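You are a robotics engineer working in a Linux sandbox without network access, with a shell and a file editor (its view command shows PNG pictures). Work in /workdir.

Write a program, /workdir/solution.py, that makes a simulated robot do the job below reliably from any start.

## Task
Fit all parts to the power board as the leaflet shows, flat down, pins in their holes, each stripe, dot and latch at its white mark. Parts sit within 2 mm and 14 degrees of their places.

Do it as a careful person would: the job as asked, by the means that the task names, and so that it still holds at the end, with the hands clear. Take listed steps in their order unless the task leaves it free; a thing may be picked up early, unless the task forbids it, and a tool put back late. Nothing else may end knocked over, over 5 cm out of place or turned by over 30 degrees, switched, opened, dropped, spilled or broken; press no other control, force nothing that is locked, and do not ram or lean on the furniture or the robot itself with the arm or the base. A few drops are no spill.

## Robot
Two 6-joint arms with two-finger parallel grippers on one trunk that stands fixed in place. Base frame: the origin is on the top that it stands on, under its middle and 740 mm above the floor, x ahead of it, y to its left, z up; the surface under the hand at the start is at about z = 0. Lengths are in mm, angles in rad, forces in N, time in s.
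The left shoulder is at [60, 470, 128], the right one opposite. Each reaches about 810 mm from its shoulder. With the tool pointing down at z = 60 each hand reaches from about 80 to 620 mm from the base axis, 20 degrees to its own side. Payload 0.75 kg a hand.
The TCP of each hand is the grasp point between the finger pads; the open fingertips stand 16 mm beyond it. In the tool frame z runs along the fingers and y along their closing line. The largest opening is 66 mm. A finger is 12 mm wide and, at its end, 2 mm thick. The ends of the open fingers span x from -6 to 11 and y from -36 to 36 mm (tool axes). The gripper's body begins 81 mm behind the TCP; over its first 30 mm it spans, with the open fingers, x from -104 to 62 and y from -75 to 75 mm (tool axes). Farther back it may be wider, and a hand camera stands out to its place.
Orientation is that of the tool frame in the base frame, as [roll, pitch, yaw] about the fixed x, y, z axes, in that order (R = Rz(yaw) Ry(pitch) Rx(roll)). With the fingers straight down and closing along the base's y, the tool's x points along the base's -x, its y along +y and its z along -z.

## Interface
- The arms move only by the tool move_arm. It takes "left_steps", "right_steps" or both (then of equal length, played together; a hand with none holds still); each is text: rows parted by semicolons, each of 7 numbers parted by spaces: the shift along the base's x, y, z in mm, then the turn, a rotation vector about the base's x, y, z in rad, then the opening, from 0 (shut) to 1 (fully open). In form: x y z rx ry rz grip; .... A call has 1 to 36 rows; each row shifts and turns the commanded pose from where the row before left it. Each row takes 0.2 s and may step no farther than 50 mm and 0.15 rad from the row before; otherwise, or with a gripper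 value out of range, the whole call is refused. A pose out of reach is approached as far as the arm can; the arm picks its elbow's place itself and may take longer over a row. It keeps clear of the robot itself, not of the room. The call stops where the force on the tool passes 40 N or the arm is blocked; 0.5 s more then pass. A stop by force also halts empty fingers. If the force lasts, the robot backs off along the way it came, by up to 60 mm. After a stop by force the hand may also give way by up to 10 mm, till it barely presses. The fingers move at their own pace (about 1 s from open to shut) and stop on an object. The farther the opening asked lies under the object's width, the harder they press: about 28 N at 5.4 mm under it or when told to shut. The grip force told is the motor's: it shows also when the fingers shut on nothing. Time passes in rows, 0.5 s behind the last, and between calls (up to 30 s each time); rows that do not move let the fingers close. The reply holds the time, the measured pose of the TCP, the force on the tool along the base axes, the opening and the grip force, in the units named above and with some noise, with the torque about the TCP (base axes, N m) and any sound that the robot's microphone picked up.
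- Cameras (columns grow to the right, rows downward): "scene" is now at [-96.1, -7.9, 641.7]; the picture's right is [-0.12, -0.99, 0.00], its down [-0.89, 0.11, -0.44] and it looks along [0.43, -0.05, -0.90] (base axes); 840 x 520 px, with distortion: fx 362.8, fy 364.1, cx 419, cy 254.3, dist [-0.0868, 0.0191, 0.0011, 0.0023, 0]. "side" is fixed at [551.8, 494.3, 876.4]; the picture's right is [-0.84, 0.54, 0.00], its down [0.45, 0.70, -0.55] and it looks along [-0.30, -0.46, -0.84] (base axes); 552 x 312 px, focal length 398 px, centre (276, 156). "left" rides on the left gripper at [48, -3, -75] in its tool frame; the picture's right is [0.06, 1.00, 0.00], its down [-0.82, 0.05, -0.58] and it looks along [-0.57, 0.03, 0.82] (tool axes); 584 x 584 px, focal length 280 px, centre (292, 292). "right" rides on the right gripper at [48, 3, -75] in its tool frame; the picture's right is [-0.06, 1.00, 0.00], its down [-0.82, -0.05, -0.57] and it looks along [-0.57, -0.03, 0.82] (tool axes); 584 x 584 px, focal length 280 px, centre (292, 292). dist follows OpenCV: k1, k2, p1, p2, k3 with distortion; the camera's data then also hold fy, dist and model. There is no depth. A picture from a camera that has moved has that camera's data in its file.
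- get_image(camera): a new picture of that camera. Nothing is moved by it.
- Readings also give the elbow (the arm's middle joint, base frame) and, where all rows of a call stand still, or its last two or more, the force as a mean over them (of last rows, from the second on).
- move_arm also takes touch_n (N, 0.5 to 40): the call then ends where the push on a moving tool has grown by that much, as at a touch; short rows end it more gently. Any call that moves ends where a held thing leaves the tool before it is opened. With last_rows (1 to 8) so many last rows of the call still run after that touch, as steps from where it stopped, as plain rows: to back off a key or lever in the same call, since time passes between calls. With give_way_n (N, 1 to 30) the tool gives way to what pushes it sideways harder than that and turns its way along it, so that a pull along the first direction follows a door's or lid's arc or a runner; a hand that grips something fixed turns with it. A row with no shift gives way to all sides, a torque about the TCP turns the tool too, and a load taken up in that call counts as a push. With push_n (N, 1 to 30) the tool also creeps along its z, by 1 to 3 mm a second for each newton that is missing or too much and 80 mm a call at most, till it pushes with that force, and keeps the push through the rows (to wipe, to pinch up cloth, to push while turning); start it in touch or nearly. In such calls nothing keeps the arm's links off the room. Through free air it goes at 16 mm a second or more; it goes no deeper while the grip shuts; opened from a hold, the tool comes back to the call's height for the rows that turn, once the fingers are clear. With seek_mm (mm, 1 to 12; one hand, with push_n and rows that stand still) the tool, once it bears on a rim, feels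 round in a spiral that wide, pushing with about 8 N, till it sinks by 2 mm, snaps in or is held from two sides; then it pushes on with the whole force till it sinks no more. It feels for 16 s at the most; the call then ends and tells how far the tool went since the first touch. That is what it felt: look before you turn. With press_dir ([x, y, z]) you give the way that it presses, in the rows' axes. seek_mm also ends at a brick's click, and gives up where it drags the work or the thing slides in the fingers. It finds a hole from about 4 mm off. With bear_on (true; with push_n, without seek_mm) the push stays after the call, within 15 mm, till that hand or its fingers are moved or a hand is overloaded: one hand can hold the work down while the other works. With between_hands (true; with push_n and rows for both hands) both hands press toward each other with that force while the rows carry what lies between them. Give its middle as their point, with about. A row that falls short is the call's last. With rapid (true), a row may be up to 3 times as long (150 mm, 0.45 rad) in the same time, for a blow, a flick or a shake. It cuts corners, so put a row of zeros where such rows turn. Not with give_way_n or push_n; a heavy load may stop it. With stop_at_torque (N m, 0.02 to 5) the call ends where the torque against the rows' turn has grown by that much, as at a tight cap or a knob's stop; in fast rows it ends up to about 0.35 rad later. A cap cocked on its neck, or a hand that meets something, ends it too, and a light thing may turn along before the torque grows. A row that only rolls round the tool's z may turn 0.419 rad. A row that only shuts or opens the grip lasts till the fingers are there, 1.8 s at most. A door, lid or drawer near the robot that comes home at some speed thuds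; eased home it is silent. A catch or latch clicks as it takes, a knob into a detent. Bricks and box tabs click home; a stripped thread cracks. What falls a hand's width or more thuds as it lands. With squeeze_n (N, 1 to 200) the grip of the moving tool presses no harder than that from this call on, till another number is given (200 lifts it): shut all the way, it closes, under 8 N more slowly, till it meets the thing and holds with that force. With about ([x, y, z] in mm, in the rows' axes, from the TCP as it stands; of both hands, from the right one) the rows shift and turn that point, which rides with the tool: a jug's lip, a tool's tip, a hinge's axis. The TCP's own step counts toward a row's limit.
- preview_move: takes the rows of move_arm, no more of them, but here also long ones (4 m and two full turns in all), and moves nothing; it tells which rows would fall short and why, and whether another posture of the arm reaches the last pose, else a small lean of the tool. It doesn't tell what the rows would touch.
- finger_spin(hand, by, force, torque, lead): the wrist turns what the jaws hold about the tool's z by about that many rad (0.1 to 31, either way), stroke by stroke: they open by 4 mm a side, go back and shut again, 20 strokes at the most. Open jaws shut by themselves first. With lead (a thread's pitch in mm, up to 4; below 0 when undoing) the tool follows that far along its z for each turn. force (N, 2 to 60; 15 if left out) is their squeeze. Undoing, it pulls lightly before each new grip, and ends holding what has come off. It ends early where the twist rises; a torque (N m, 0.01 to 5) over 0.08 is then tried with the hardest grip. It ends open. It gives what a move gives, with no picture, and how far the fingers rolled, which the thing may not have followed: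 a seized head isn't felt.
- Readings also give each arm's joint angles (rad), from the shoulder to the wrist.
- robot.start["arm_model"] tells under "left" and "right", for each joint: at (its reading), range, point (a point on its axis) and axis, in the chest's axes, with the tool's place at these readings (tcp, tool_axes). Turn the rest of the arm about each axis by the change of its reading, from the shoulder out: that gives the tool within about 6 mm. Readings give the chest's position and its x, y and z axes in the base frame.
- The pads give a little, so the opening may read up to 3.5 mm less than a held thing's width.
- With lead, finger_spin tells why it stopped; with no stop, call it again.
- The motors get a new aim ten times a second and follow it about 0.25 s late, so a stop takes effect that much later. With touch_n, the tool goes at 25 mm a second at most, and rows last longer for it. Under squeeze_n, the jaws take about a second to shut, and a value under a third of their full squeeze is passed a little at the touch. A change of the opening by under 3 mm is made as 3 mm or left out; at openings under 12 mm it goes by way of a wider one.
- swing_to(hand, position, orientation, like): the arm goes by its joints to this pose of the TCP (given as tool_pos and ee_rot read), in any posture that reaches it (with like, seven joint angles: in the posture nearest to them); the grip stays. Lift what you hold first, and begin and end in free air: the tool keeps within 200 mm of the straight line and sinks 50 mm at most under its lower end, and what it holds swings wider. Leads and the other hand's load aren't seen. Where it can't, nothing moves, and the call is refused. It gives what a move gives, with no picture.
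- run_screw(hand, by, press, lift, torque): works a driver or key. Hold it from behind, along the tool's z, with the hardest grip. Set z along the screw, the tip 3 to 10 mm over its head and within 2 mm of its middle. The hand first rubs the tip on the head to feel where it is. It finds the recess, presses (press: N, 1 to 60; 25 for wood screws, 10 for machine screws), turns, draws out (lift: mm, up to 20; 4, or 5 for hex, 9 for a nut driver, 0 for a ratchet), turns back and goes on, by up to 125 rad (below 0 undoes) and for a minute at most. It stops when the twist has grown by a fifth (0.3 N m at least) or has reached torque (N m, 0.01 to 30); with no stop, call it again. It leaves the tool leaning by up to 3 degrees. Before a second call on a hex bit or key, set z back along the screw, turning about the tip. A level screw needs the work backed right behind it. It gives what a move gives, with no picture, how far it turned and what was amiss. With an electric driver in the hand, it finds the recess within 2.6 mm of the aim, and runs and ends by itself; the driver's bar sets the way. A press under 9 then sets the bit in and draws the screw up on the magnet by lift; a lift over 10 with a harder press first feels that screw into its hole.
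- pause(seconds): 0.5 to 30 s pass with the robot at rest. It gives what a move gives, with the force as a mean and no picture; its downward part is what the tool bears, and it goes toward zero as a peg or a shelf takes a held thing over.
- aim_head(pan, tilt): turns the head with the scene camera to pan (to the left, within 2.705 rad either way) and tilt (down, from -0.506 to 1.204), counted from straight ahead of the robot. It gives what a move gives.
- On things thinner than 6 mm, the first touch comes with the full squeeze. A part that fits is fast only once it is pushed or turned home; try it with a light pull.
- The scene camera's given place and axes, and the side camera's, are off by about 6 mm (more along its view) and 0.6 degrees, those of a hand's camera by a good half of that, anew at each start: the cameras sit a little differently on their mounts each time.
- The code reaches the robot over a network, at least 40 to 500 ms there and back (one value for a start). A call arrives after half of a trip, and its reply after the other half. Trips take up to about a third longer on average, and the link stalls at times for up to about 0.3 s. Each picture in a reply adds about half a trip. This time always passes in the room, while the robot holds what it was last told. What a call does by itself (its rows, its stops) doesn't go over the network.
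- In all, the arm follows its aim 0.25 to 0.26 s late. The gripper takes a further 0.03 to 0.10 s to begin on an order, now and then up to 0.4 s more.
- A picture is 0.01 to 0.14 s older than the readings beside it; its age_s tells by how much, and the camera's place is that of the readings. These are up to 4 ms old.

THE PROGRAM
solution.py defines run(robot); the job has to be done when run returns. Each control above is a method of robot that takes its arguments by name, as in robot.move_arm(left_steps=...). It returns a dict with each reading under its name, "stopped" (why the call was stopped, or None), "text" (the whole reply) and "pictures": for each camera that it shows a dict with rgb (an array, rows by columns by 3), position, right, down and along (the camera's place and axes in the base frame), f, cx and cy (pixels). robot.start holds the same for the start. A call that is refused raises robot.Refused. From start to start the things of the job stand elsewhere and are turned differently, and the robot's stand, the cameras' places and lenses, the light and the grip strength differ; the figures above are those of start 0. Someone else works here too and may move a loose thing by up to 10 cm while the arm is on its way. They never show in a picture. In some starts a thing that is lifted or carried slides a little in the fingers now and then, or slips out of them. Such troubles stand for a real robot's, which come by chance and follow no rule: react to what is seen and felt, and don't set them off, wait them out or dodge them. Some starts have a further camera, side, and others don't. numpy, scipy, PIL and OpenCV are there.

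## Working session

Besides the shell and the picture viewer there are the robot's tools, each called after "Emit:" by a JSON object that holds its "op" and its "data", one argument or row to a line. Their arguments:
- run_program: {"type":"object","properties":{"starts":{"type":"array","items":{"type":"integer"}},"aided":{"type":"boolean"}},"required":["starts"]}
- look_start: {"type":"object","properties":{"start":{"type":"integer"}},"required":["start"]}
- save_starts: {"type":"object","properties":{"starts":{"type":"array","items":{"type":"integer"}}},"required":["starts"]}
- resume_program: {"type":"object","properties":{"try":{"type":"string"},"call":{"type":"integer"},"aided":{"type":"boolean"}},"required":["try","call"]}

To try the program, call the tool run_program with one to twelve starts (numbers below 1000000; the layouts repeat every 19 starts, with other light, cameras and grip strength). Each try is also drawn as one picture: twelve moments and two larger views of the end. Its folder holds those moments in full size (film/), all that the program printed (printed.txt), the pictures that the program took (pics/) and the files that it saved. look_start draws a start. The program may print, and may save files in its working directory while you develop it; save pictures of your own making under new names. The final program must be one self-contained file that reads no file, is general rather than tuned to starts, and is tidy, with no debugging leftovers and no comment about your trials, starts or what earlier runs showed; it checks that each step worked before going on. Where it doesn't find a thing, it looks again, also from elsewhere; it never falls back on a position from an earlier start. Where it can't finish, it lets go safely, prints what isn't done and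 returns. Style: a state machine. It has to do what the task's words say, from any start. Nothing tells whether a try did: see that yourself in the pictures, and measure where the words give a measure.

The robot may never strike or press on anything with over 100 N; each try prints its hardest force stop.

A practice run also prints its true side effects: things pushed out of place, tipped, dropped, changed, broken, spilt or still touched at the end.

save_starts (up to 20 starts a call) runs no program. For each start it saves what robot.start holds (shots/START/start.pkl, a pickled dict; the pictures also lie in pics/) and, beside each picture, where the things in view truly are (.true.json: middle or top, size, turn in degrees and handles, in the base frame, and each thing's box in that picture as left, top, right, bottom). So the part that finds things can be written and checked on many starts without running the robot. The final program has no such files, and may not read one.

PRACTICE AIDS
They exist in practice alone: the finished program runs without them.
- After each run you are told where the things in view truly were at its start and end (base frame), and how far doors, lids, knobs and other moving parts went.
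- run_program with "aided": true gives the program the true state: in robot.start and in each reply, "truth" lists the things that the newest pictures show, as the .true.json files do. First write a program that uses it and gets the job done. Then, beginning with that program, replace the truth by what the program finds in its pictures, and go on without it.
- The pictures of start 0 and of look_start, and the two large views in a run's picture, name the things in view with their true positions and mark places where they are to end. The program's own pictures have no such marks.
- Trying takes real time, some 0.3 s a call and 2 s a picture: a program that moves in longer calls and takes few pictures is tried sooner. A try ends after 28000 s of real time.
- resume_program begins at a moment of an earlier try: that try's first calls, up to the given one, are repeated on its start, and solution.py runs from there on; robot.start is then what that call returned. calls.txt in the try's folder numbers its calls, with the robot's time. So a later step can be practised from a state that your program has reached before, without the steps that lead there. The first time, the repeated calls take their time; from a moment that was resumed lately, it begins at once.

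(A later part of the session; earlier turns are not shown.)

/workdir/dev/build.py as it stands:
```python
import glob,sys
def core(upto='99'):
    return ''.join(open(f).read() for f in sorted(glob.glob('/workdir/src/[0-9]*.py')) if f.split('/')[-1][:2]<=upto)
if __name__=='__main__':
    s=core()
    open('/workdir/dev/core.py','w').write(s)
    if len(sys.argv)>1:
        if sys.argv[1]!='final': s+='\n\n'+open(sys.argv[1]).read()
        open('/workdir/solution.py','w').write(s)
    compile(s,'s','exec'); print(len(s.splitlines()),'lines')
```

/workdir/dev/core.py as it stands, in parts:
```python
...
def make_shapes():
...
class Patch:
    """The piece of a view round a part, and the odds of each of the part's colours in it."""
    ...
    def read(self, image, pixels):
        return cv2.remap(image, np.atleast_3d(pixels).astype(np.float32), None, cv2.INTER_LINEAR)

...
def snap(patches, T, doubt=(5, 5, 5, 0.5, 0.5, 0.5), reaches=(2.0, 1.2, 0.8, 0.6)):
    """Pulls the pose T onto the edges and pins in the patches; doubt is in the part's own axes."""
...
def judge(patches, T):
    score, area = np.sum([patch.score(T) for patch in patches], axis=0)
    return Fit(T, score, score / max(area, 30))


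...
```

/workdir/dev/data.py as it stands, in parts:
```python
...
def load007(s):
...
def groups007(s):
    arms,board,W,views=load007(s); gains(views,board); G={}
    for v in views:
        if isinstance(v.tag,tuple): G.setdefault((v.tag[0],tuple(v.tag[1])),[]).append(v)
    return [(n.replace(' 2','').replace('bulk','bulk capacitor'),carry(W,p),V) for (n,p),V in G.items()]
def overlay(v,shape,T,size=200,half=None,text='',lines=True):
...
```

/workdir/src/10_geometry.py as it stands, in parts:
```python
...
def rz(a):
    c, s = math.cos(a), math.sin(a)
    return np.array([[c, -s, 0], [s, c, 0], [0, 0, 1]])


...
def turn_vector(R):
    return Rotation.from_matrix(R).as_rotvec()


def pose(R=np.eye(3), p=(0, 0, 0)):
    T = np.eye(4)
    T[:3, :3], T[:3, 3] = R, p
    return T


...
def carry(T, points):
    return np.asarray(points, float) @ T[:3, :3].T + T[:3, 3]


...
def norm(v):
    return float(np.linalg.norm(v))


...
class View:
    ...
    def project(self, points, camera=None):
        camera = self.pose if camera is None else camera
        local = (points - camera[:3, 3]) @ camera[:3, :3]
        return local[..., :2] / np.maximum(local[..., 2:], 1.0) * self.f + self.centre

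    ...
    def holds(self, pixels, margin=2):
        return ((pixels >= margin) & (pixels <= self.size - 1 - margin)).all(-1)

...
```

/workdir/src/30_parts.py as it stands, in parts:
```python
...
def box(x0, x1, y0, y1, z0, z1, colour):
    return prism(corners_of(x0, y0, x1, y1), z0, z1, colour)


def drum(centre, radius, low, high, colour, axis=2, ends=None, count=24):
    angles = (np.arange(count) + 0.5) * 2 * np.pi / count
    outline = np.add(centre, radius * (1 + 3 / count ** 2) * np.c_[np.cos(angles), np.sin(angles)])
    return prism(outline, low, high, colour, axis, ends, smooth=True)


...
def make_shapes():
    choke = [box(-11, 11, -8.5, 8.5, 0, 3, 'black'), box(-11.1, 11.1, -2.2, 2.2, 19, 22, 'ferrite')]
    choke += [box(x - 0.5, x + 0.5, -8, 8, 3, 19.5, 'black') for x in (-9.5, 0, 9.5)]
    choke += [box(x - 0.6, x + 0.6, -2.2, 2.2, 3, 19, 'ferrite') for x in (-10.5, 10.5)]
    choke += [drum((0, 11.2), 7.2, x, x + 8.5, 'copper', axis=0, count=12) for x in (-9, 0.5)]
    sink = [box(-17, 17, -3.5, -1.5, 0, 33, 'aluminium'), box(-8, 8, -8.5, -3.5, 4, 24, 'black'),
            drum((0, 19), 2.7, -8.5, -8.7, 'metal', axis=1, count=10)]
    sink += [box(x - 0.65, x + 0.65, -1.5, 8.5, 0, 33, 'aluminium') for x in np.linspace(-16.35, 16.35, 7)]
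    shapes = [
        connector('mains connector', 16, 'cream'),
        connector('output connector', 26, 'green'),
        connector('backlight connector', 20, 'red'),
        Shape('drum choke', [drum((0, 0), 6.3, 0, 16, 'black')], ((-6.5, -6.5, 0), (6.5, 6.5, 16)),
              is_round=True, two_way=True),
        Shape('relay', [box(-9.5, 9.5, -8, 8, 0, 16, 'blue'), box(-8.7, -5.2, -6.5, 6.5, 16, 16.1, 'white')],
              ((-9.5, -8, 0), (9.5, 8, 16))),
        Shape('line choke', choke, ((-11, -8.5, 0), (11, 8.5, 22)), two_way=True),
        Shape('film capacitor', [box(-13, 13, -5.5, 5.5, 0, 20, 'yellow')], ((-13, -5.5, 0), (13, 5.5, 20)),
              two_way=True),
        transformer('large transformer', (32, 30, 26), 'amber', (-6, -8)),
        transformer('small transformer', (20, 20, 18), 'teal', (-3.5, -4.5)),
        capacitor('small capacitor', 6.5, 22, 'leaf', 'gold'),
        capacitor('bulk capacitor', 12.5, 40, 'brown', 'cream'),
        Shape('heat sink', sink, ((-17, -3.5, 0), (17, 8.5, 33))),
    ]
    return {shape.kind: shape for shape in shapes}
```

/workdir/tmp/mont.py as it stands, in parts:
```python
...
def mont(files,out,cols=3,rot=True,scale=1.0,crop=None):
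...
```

View /workdir/start0/pics/000_scene.png

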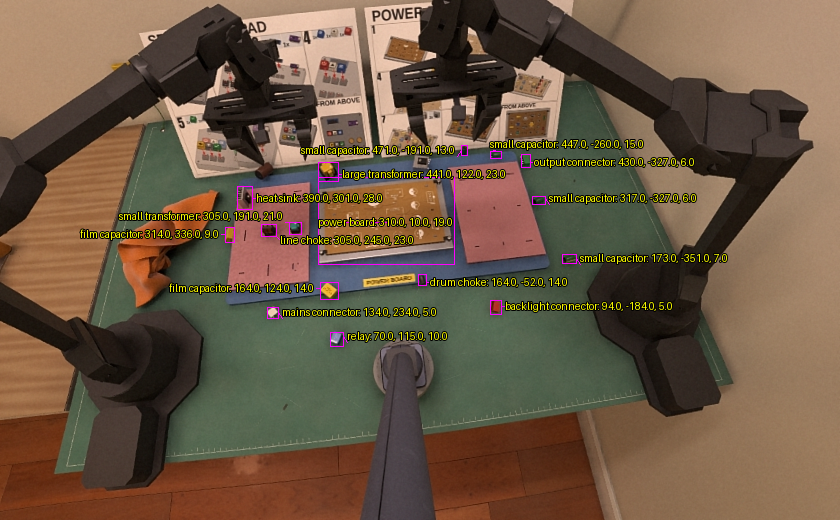

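View /workdir/tmp/fit1.png

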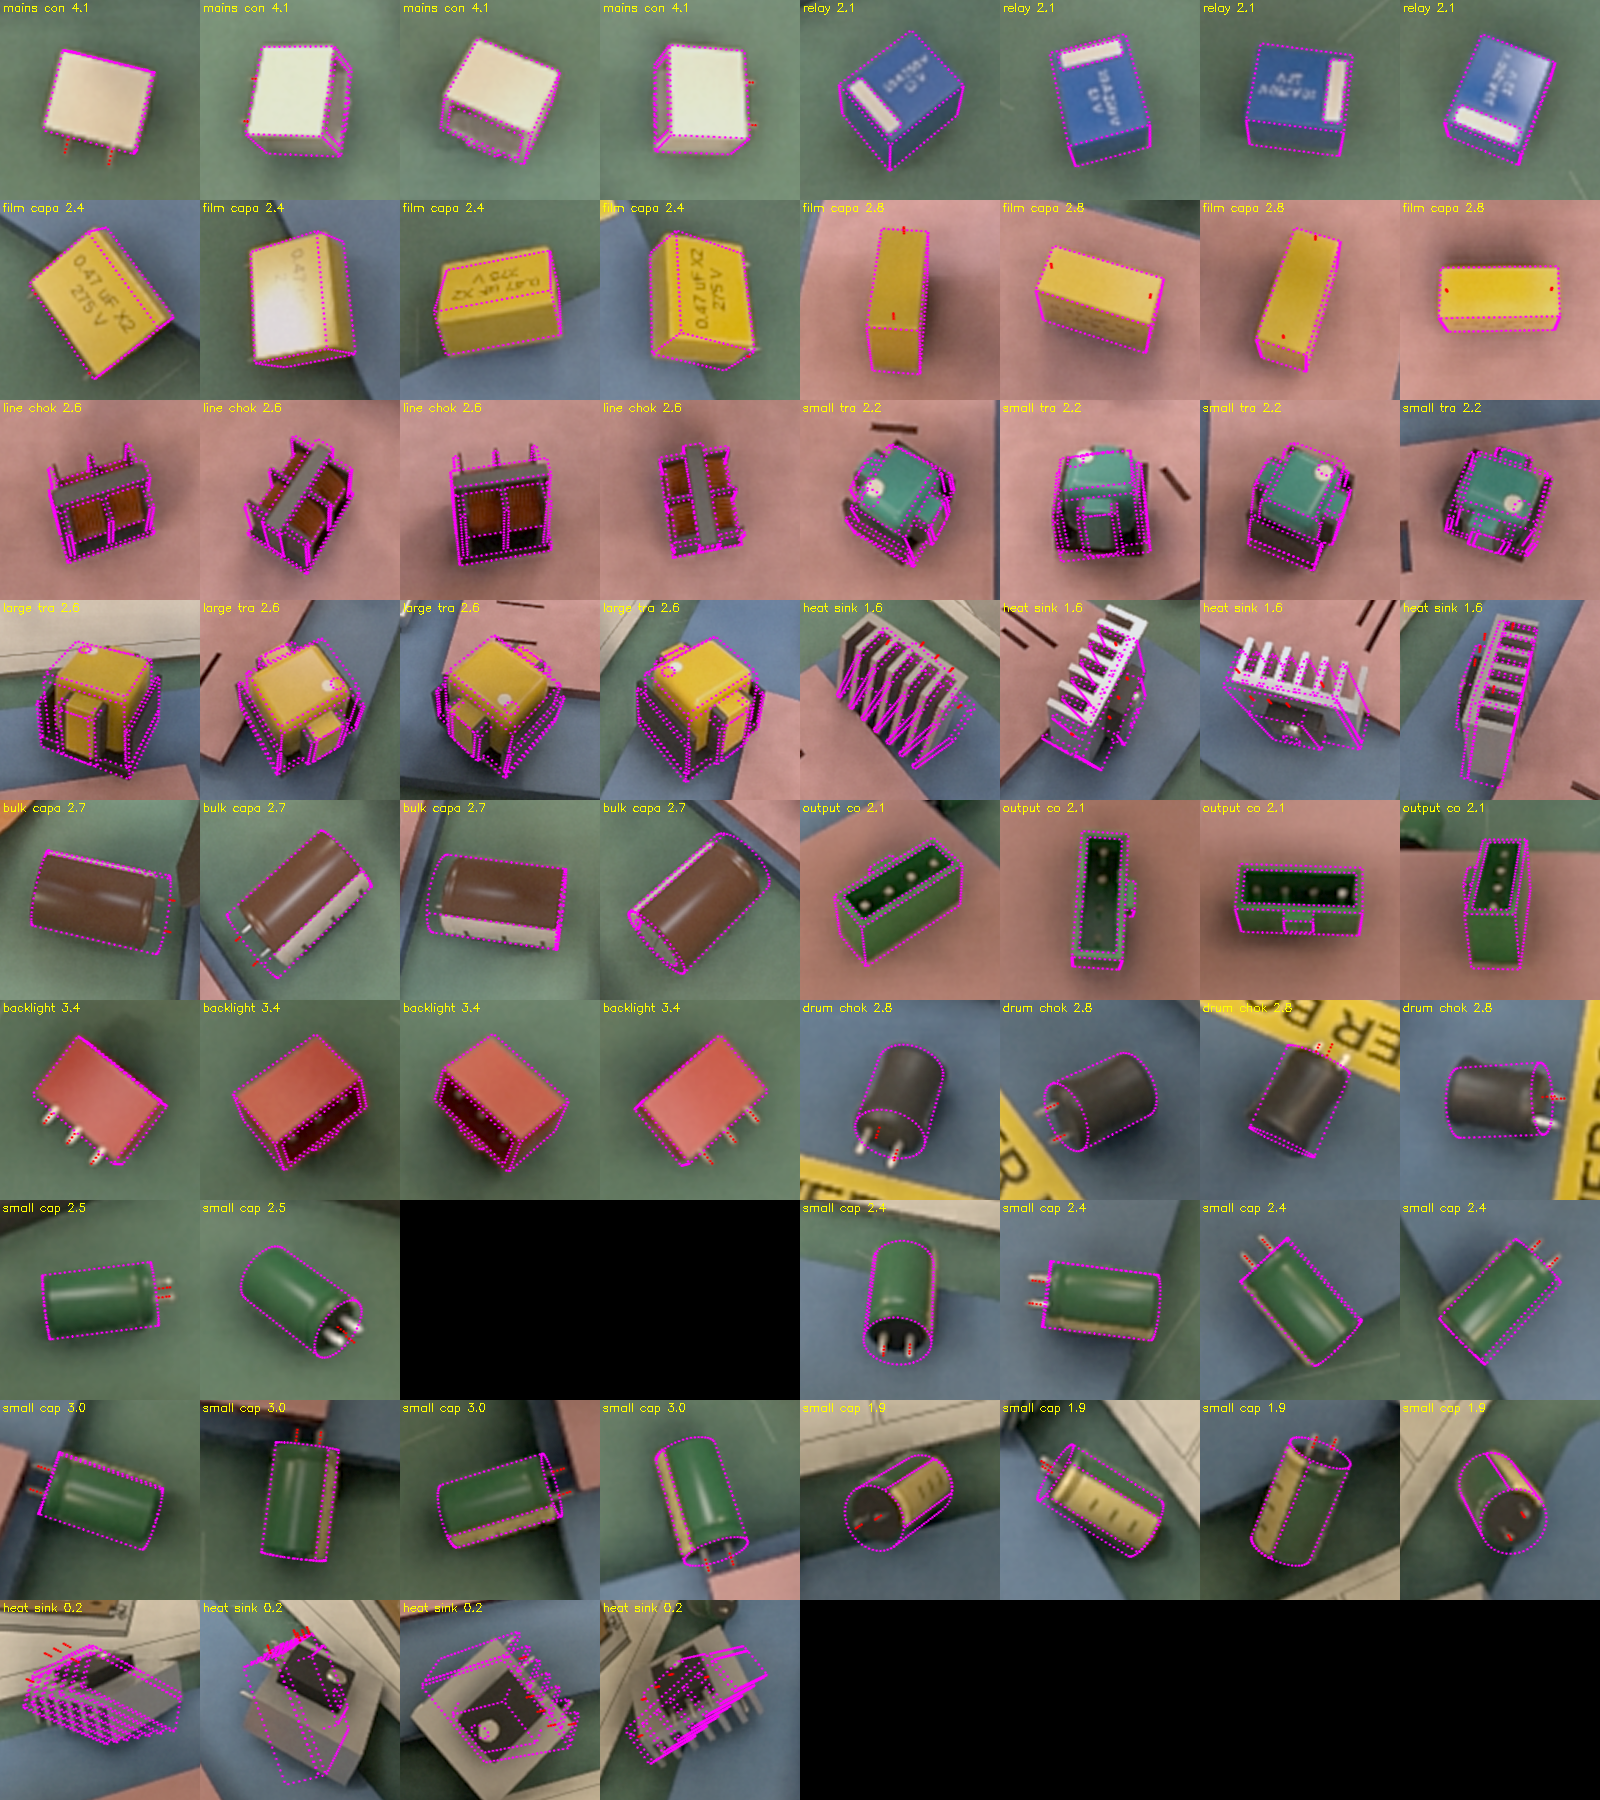

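View /workdir/tmp/fit0.png

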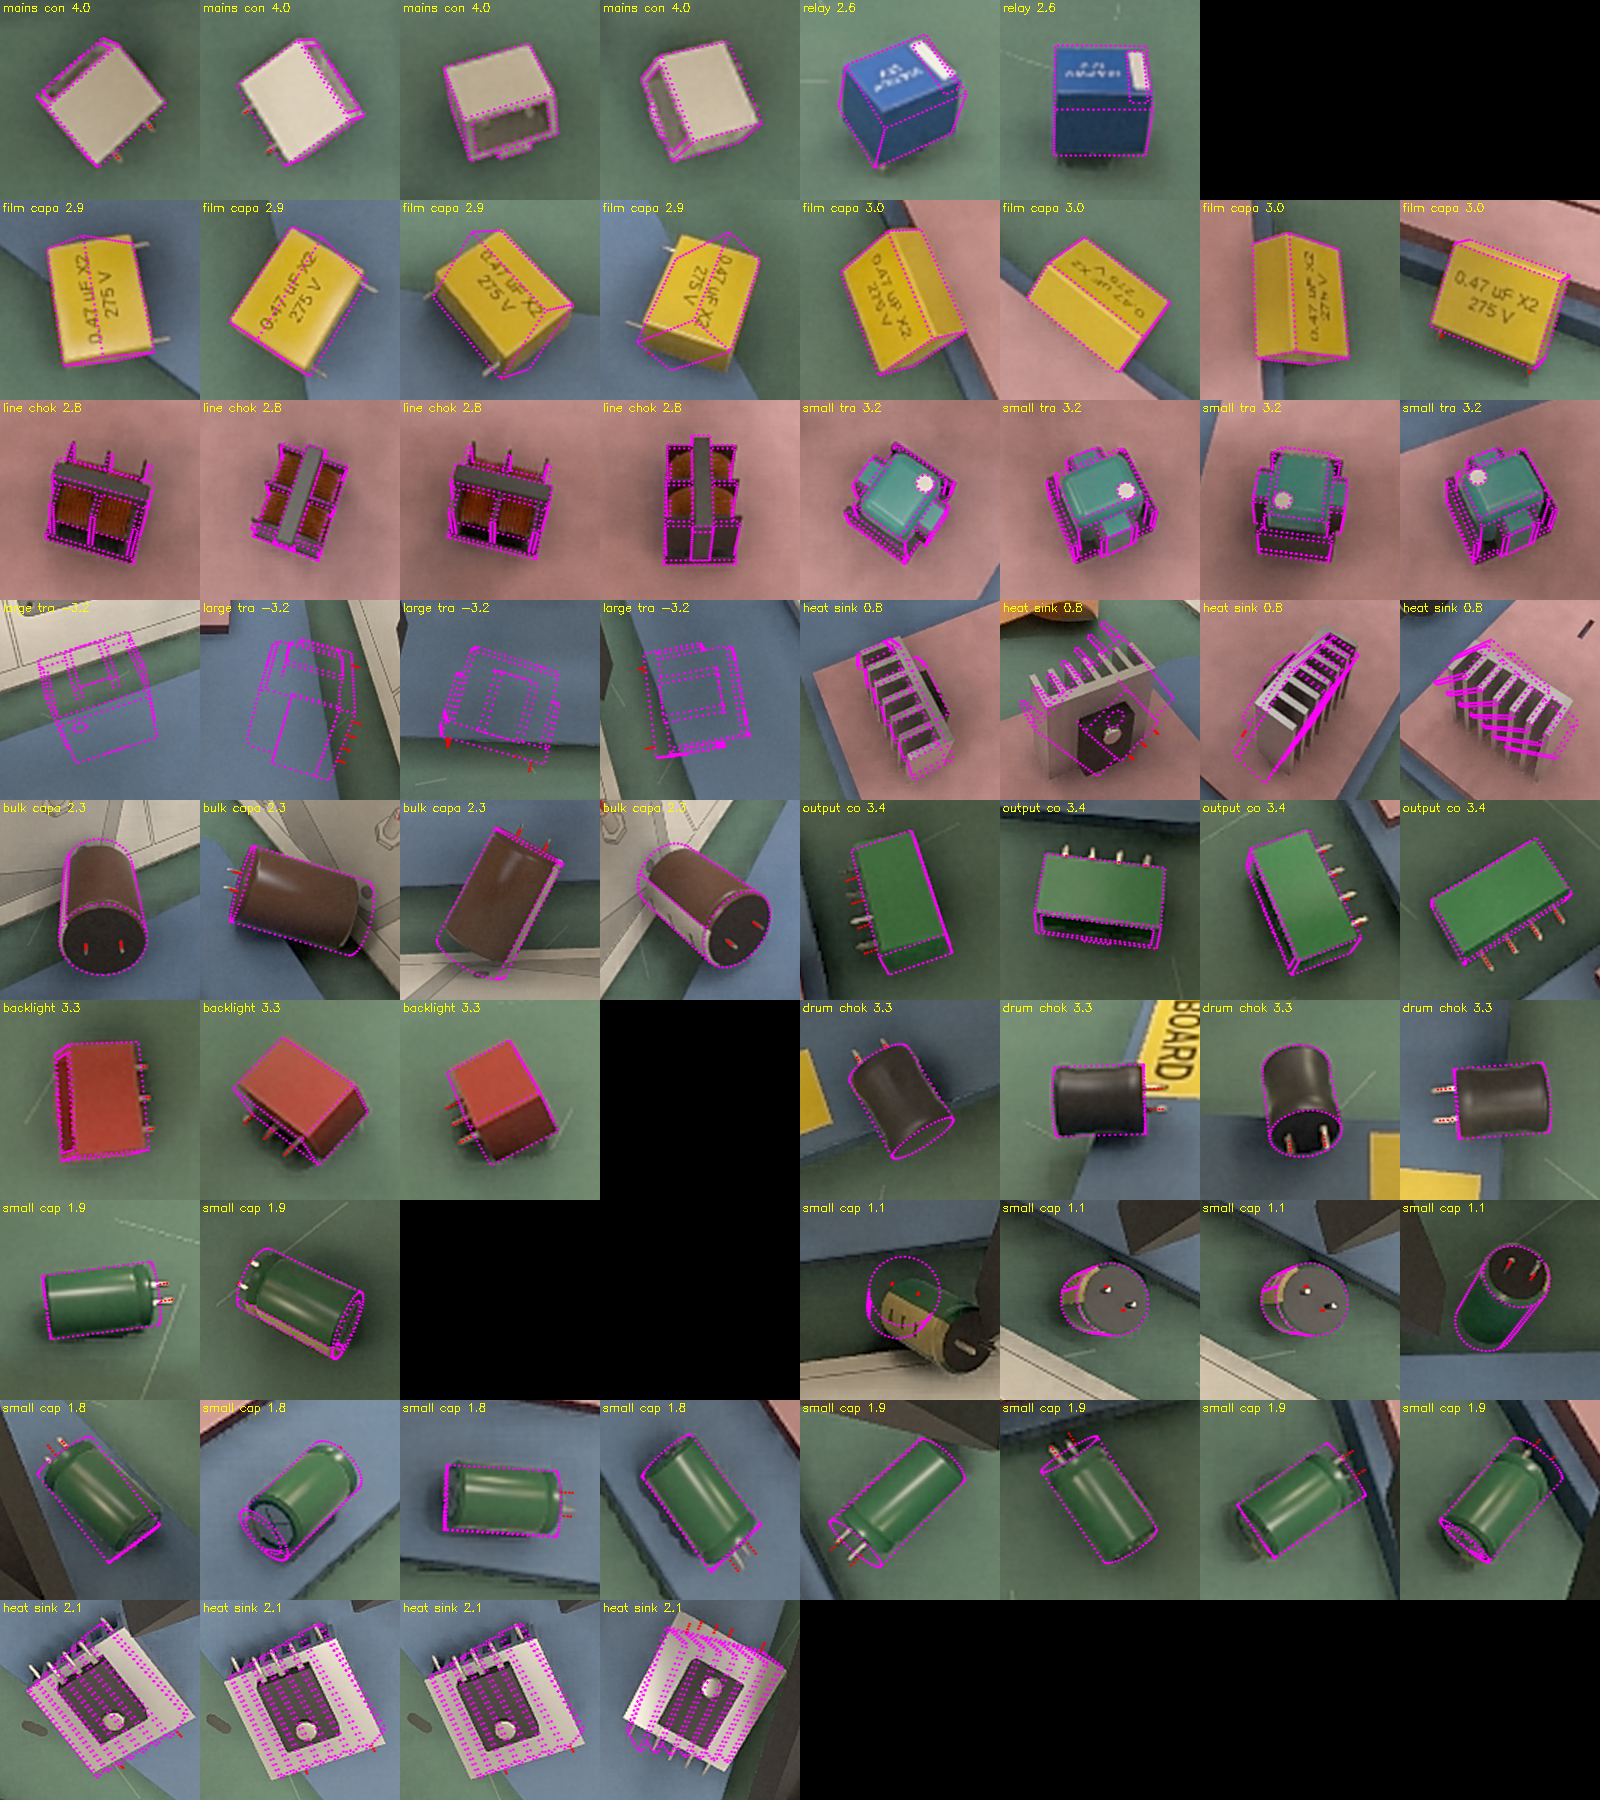

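```bash
cd /workdir; python3 -c "
import json
d=json.load(open('shots/0/pics/000_scene.true.json'))
for t in (d if isinstance(d,list) else d.get('things',d)): print(t)
"; ls shots/0/pics shots | head -40; ls runs
```

```text
{'name': 'power board', 'centre': [310.0, 10.0, 19.0], 'size': [268.0, 178.0, 21.0], 'yaw': -90.0, 'tilt': 0, 'foot_top_z': [8.0, 29.0], 'box': [318, 177, 454, 264]}
{'name': 'mains connector', 'centre': [134.0, 234.0, 5.0], 'size': [16.0, 12.0, 18.0], 'yaw': -56.0, 'tilt': 70, 'foot_top_z': [-4.0, 14.0], 'box': [267, 307, 278, 318]}
{'name': 'output connector', 'centre': [430.0, -327.0, 6.0], 'size': [26.0, 12.0, 18.0], 'yaw': 178.0, 'tilt': 90, 'foot_top_z': [0.0, 12.0], 'box': [521, 154, 530, 167]}
{'name': 'backlight connector', 'centre': [94.0, -184.0, 5.0], 'size': [20.0, 12.0, 18.0], 'yaw': -18.0, 'tilt': 70, 'foot_top_z': [-4.0, 14.0], 'box': [490, 300, 501, 314]}
{'name': 'relay', 'centre': [70.0, 115.0, 10.0], 'size': [19.0, 16.0, 20.0], 'yaw': -26.0, 'tilt': 0, 'foot_top_z': [0.0, 20.0], 'box': [330, 332, 343, 346]}
{'name': 'drum choke', 'centre': [164.0, -52.0, 14.0], 'size': [13.0, 13.0, 20.0], 'yaw': -81.0, 'tilt': 90, 'foot_top_z': [7.0, 22.0], 'box': [418, 274, 426, 285]}
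{'name': 'film capacitor', 'centre': [164.0, 124.0, 14.0], 'size': [26.0, 11.0, 24.0], 'yaw': -134.0, 'tilt': 90, 'foot_top_z': [8.0, 19.0], 'box': [320, 282, 338, 299]}
{'name': 'film capacitor', 'centre': [314.0, 336.0, 9.0], 'size': [26.0, 11.0, 24.0], 'yaw': -1.0, 'tilt': 40, 'foot_top_z': [-3.0, 22.0], 'box': [225, 227, 234, 242]}
{'name': 'line choke', 'centre': [305.0, 245.0, 23.0], 'size': [22.0, 17.0, 26.0], 'yaw': -90.0, 'tilt': 0, 'foot_top_z': [10.0, 36.0], 'box': [261, 224, 276, 236]}
{'name': 'small transformer', 'centre': [305.0, 191.0, 21.0], 'size': [20.0, 20.0, 22.0], 'yaw': 90.0, 'tilt': 0, 'foot_top_z': [10.0, 32.0], 'box': [289, 222, 301, 234]}
{'name': 'large transformer', 'centre': [441.0, 122.0, 23.0], 'size': [32.0, 30.0, 30.0], 'yaw': 29.0, 'tilt': 0, 'foot_top_z': [8.0, 39.0], 'box': [318, 162, 338, 181]}
{'name': 'small capacitor', 'centre': [173.0, -351.0, 7.0], 'size': [13.0, 13.0, 26.0], 'yaw': 9.0, 'tilt': 90, 'foot_top_z': [0.0, 13.0], 'box': [562, 254, 576, 263]}
{'name': 'small capacitor', 'centre': [471.0, -191.0, 13.0], 'size': [13.0, 13.0, 26.0], 'yaw': 84.0, 'tilt': 180, 'foot_top_z': [0.0, 26.0], 'box': [461, 145, 467, 155]}
{'name': 'small capacitor', 'centre': [447.0, -260.0, 15.0], 'size': [13.0, 13.0, 26.0], 'yaw': 3.0, 'tilt': 90, 'foot_top_z': [5.0, 24.0], 'box': [490, 151, 501, 158]}
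{'name': 'small capacitor', 'centre': [317.0, -327.0, 6.0], 'size': [13.0, 13.0, 26.0], 'yaw': -163.0, 'tilt': 90, 'foot_top_z': [-3.0, 15.0], 'box': [532, 196, 545, 204]}
{'name': 'heat sink', 'centre': [390.0, 301.0, 28.0], 'size': [34.0, 17.0, 37.0], 'yaw': 0.0, 'tilt': 0, 'foot_top_z': [10.0, 46.0], 'box': [237, 186, 252, 209]}
shots:
0
1
10
11
12
13
14
15
16
17
18
2
3
4
5
6
7
8
9

shots/0/pics:
000_left.json
000_left.png
000_left.true.json
000_right.json
000_right.png
000_right.true.json
000_scene.json
000_scene.png
000_scene.true.json
000_side.json
000_side.png
000_side.true.json
002_start2
003_start0
004_start0
004_start1
004_start17
005_start0
006_start0
007_start0
007_start1
007_start17
007_start8
008_start1
009_start1
009_start4
```

```bash
cd /workdir/dev; export PYTHONPATH=.:$PYTHONPATH; cat > ../tmp/f2.py <<'E'
from data import *
SH=make_shapes()
ims=[]
for s in (0,1,17,8):
    for kind,c,V in groups007(s):
        if kind!='heat sink': continue
        sh=SH[kind]
        V=[v for v in V if v.holds(v.project(c),20)]
        ims+=[overlay(v,sh,pose(p=c-sh.middle),size=400,half=32,lines=False,text=f'{s}') for v in V]+[np.zeros((400,400,3),np.uint8)]*(4-len(V))
mont(ims[:16],'../tmp/hs.png',4,rot=False)
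mont(ims[16:],'../tmp/hs2.png',4,rot=False)
E
python3 ../tmp/f2.py
```

```text
(no output)
```

View /workdir/tmp/hs.png

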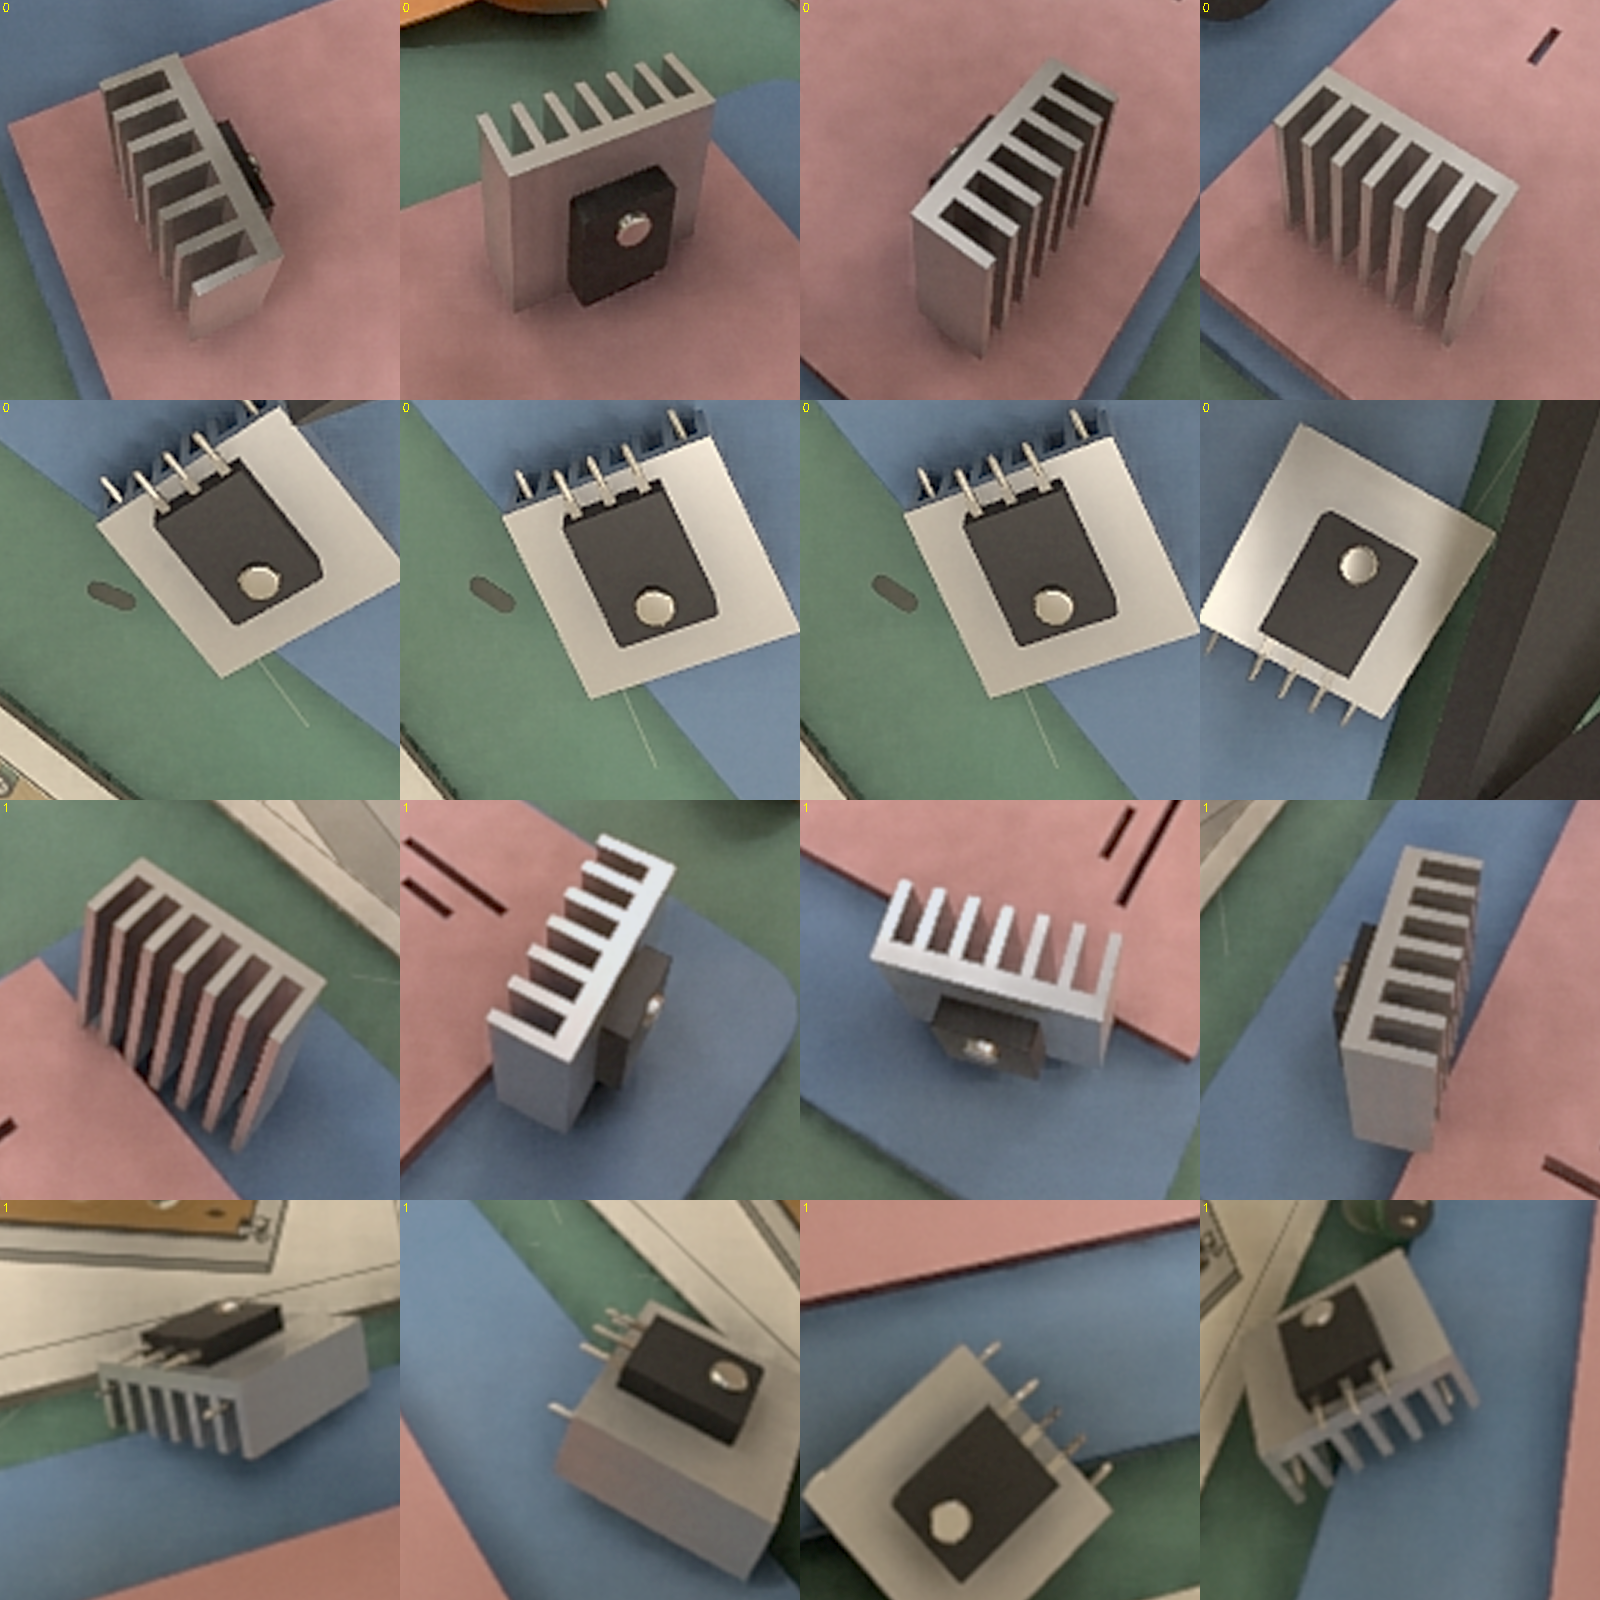

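```bash
cd /workdir/dev; export PYTHONPATH=.:$PYTHONPATH; python3 - <<'E'
import re
f='../src/30_parts.py'; s=open(f).read()
s=s.replace("""    sink = [box(-17, 17, -3.5, -1.5, 0, 33, 'aluminium'), box(-8, 8, -8.5, -3.5, 4, 24, 'black'),
            drum((0, 19), 2.7, -8.5, -8.7, 'metal', axis=1, count=10)]
    sink += [box(x - 0.65, x + 0.65, -1.5, 8.5, 0, 33, 'aluminium') for x in np.linspace(-16.35, 16.35, 7)]""",
"""    sink = [box(-17, 17, -3.5, -0.5, 0, 32.5, 'aluminium'), box(-8, 8, -8.5, -3.5, 4, 25, 'black'),
            drum((0, 19.5), 2.8, -8.5, -9.5, 'metal', axis=1, count=10)]
    sink += [box(x - 0.8, x + 0.8, -0.5, 8.5, 0, 32.5, 'aluminium') for x in np.linspace(-16.2, 16.2, 7)]""")
s=s.replace("(17, 8.5, 33)","(17, 8.5, 32.5)").replace("12.5, 40, 'brown'","12.5, 35, 'brown'")
open(f,'w').write(s)
E
python3 build.py; cat > ../tmp/f3.py <<'E'
from data import *
SH=make_shapes(); sh=SH['heat sink']
ims=[]
for s in (0,1,17,8):
    arms,board,W,views=load007(s)
    tr=[t for t in json.load(open(f'/workdir/shots/{s}/pics/000_scene.true.json'))  if t['name'].startswith('heat')]
    print(s,tr)
    for kind,c,V in groups007(s):
        if kind!='heat sink' or not tr or norm(c-carry(W,tr[0]['centre']))>3 or tr[0]['tilt']>0: continue
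        V=[v for v in V if v.holds(v.project(c),20)]
        best=None
        for a in (0,90,180,270):
            R=rz(np.radians(tr[0]['yaw']+a)); T=pose(R,c-R@[0,0,14.5]); P=[Patch(v,sh,c,3) for v in V]
            T=snap(P,T,reaches=(2,2,1.2,.8,.6)); f=judge(P,T); print(a,f.score,f.quality,T[:3,3],np.degrees(turn_vector(T[:3,:3])))
            if best is None or f.score>best.score: best=f
        ims+=[overlay(v,sh,best.pose,size=400,half=27,text=f'{s}') for v in V]+[np.zeros((400,400,3),np.uint8)]*(4-len(V))
mont(ims,'../tmp/hs.png',4,rot=False)
E
python3 ../tmp/f3.py
```

```text
986 linesTraceback (most recent call last):
  File "/workdir/dev/../tmp/f3.py", line 6, in <module>
    tr=[t for t in json.load(open(f'/workdir/shots/{s}/pics/000_scene.true.json'))  if t['name'].startswith('heat')]
                                                                                       ~^^^^^^^^
TypeError: string indices must be integers, not 'str'
```

View /workdir/tmp/hs.png

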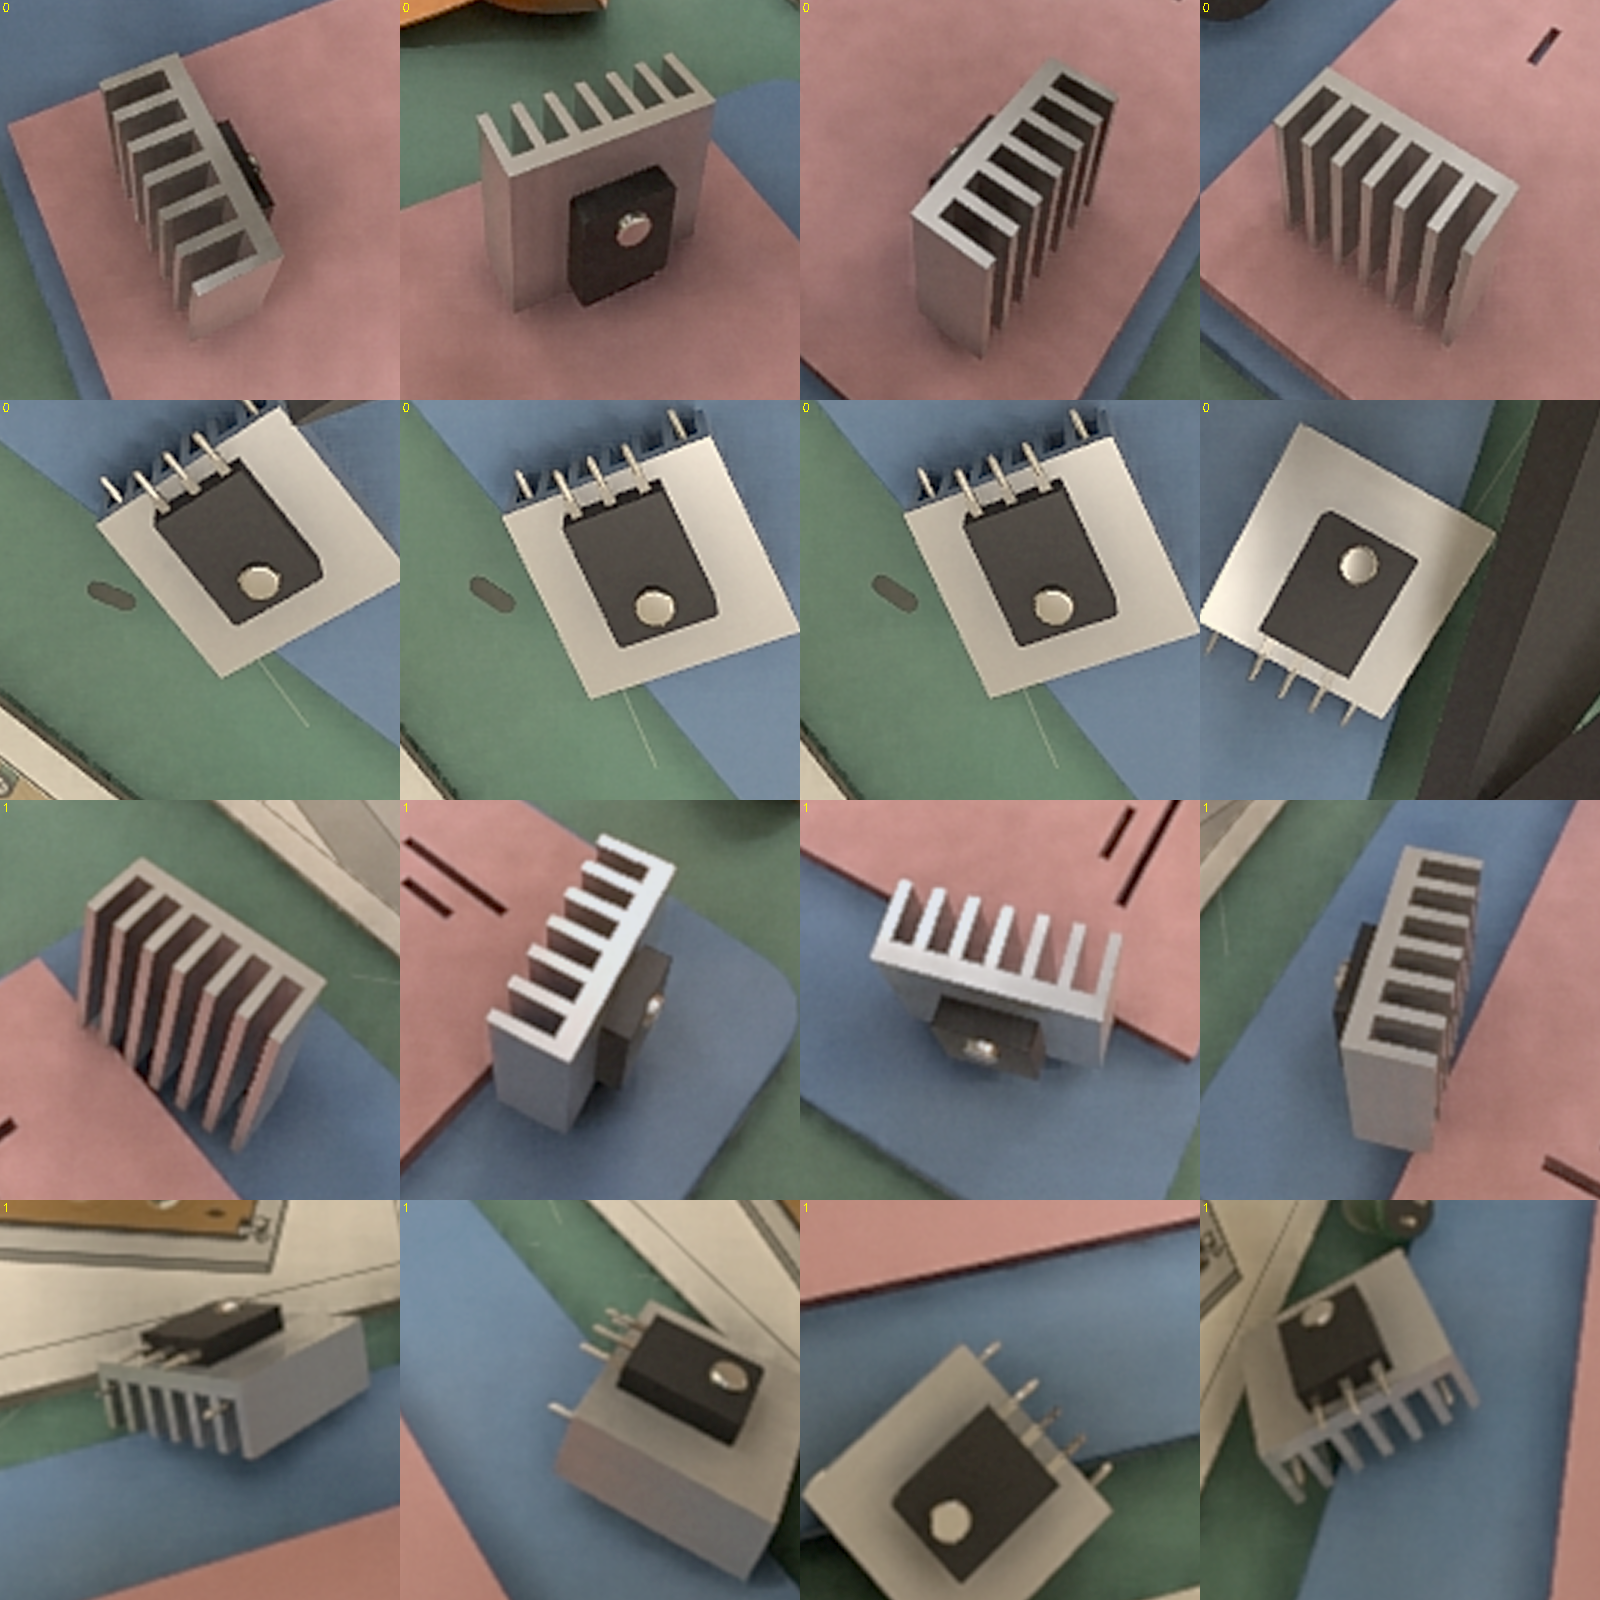

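```bash
cd /workdir/dev; export PYTHONPATH=.:$PYTHONPATH; sed -i "s/true.json'))  if/true.json'))['things'] if/" ../tmp/f3.py; python3 ../tmp/f3.py
```

```text
0 [{'name': 'heat sink', 'centre': [390.0, 301.0, 28.0], 'size': [34.0, 17.0, 37.0], 'yaw': 0.0, 'tilt': 0, 'foot_top_z': [10.0, 46.0], 'box': [237, 186, 252, 209]}]
0 4270.575288508852 1.4421807446343204 [388.17 298.4   13.  ] [ 0.46 -0.47 -0.44]
90 -1390.6510101895674 -0.48157787276394 [388.34 298.93  13.69] [ 0.99 -0.32 90.91]
180 407.68723479666227 0.13267855994042071 [388.18 297.36  12.75] [ -0.26  -0.34 179.9 ]
270 -1661.9457508538644 -0.5594317127496392 [388.32 298.73  13.58] [  2.95   0.08 -88.95]
1 [{'name': 'heat sink', 'centre': [484.0, 244.0, 27.0], 'size': [34.0, 17.0, 37.0], 'yaw': 103.0, 'tilt': 5, 'foot_top_z': [7.0, 47.0], 'box': [177, 232, 203, 254]}]
17 [{'name': 'heat sink', 'centre': [456.0, 306.0, 17.0], 'size': [34.0, 17.0, 37.0], 'yaw': -92.0, 'tilt': 90, 'foot_top_z': [8.0, 26.0], 'box': [342, 98, 363, 117]}]
8 [{'name': 'heat sink', 'centre': [354.0, 306.0, 9.0], 'size': [34.0, 17.0, 37.0], 'yaw': -20.0, 'tilt': 90, 'foot_top_z': [0.0, 18.0], 'box': [221, 185, 246, 207]}]
```

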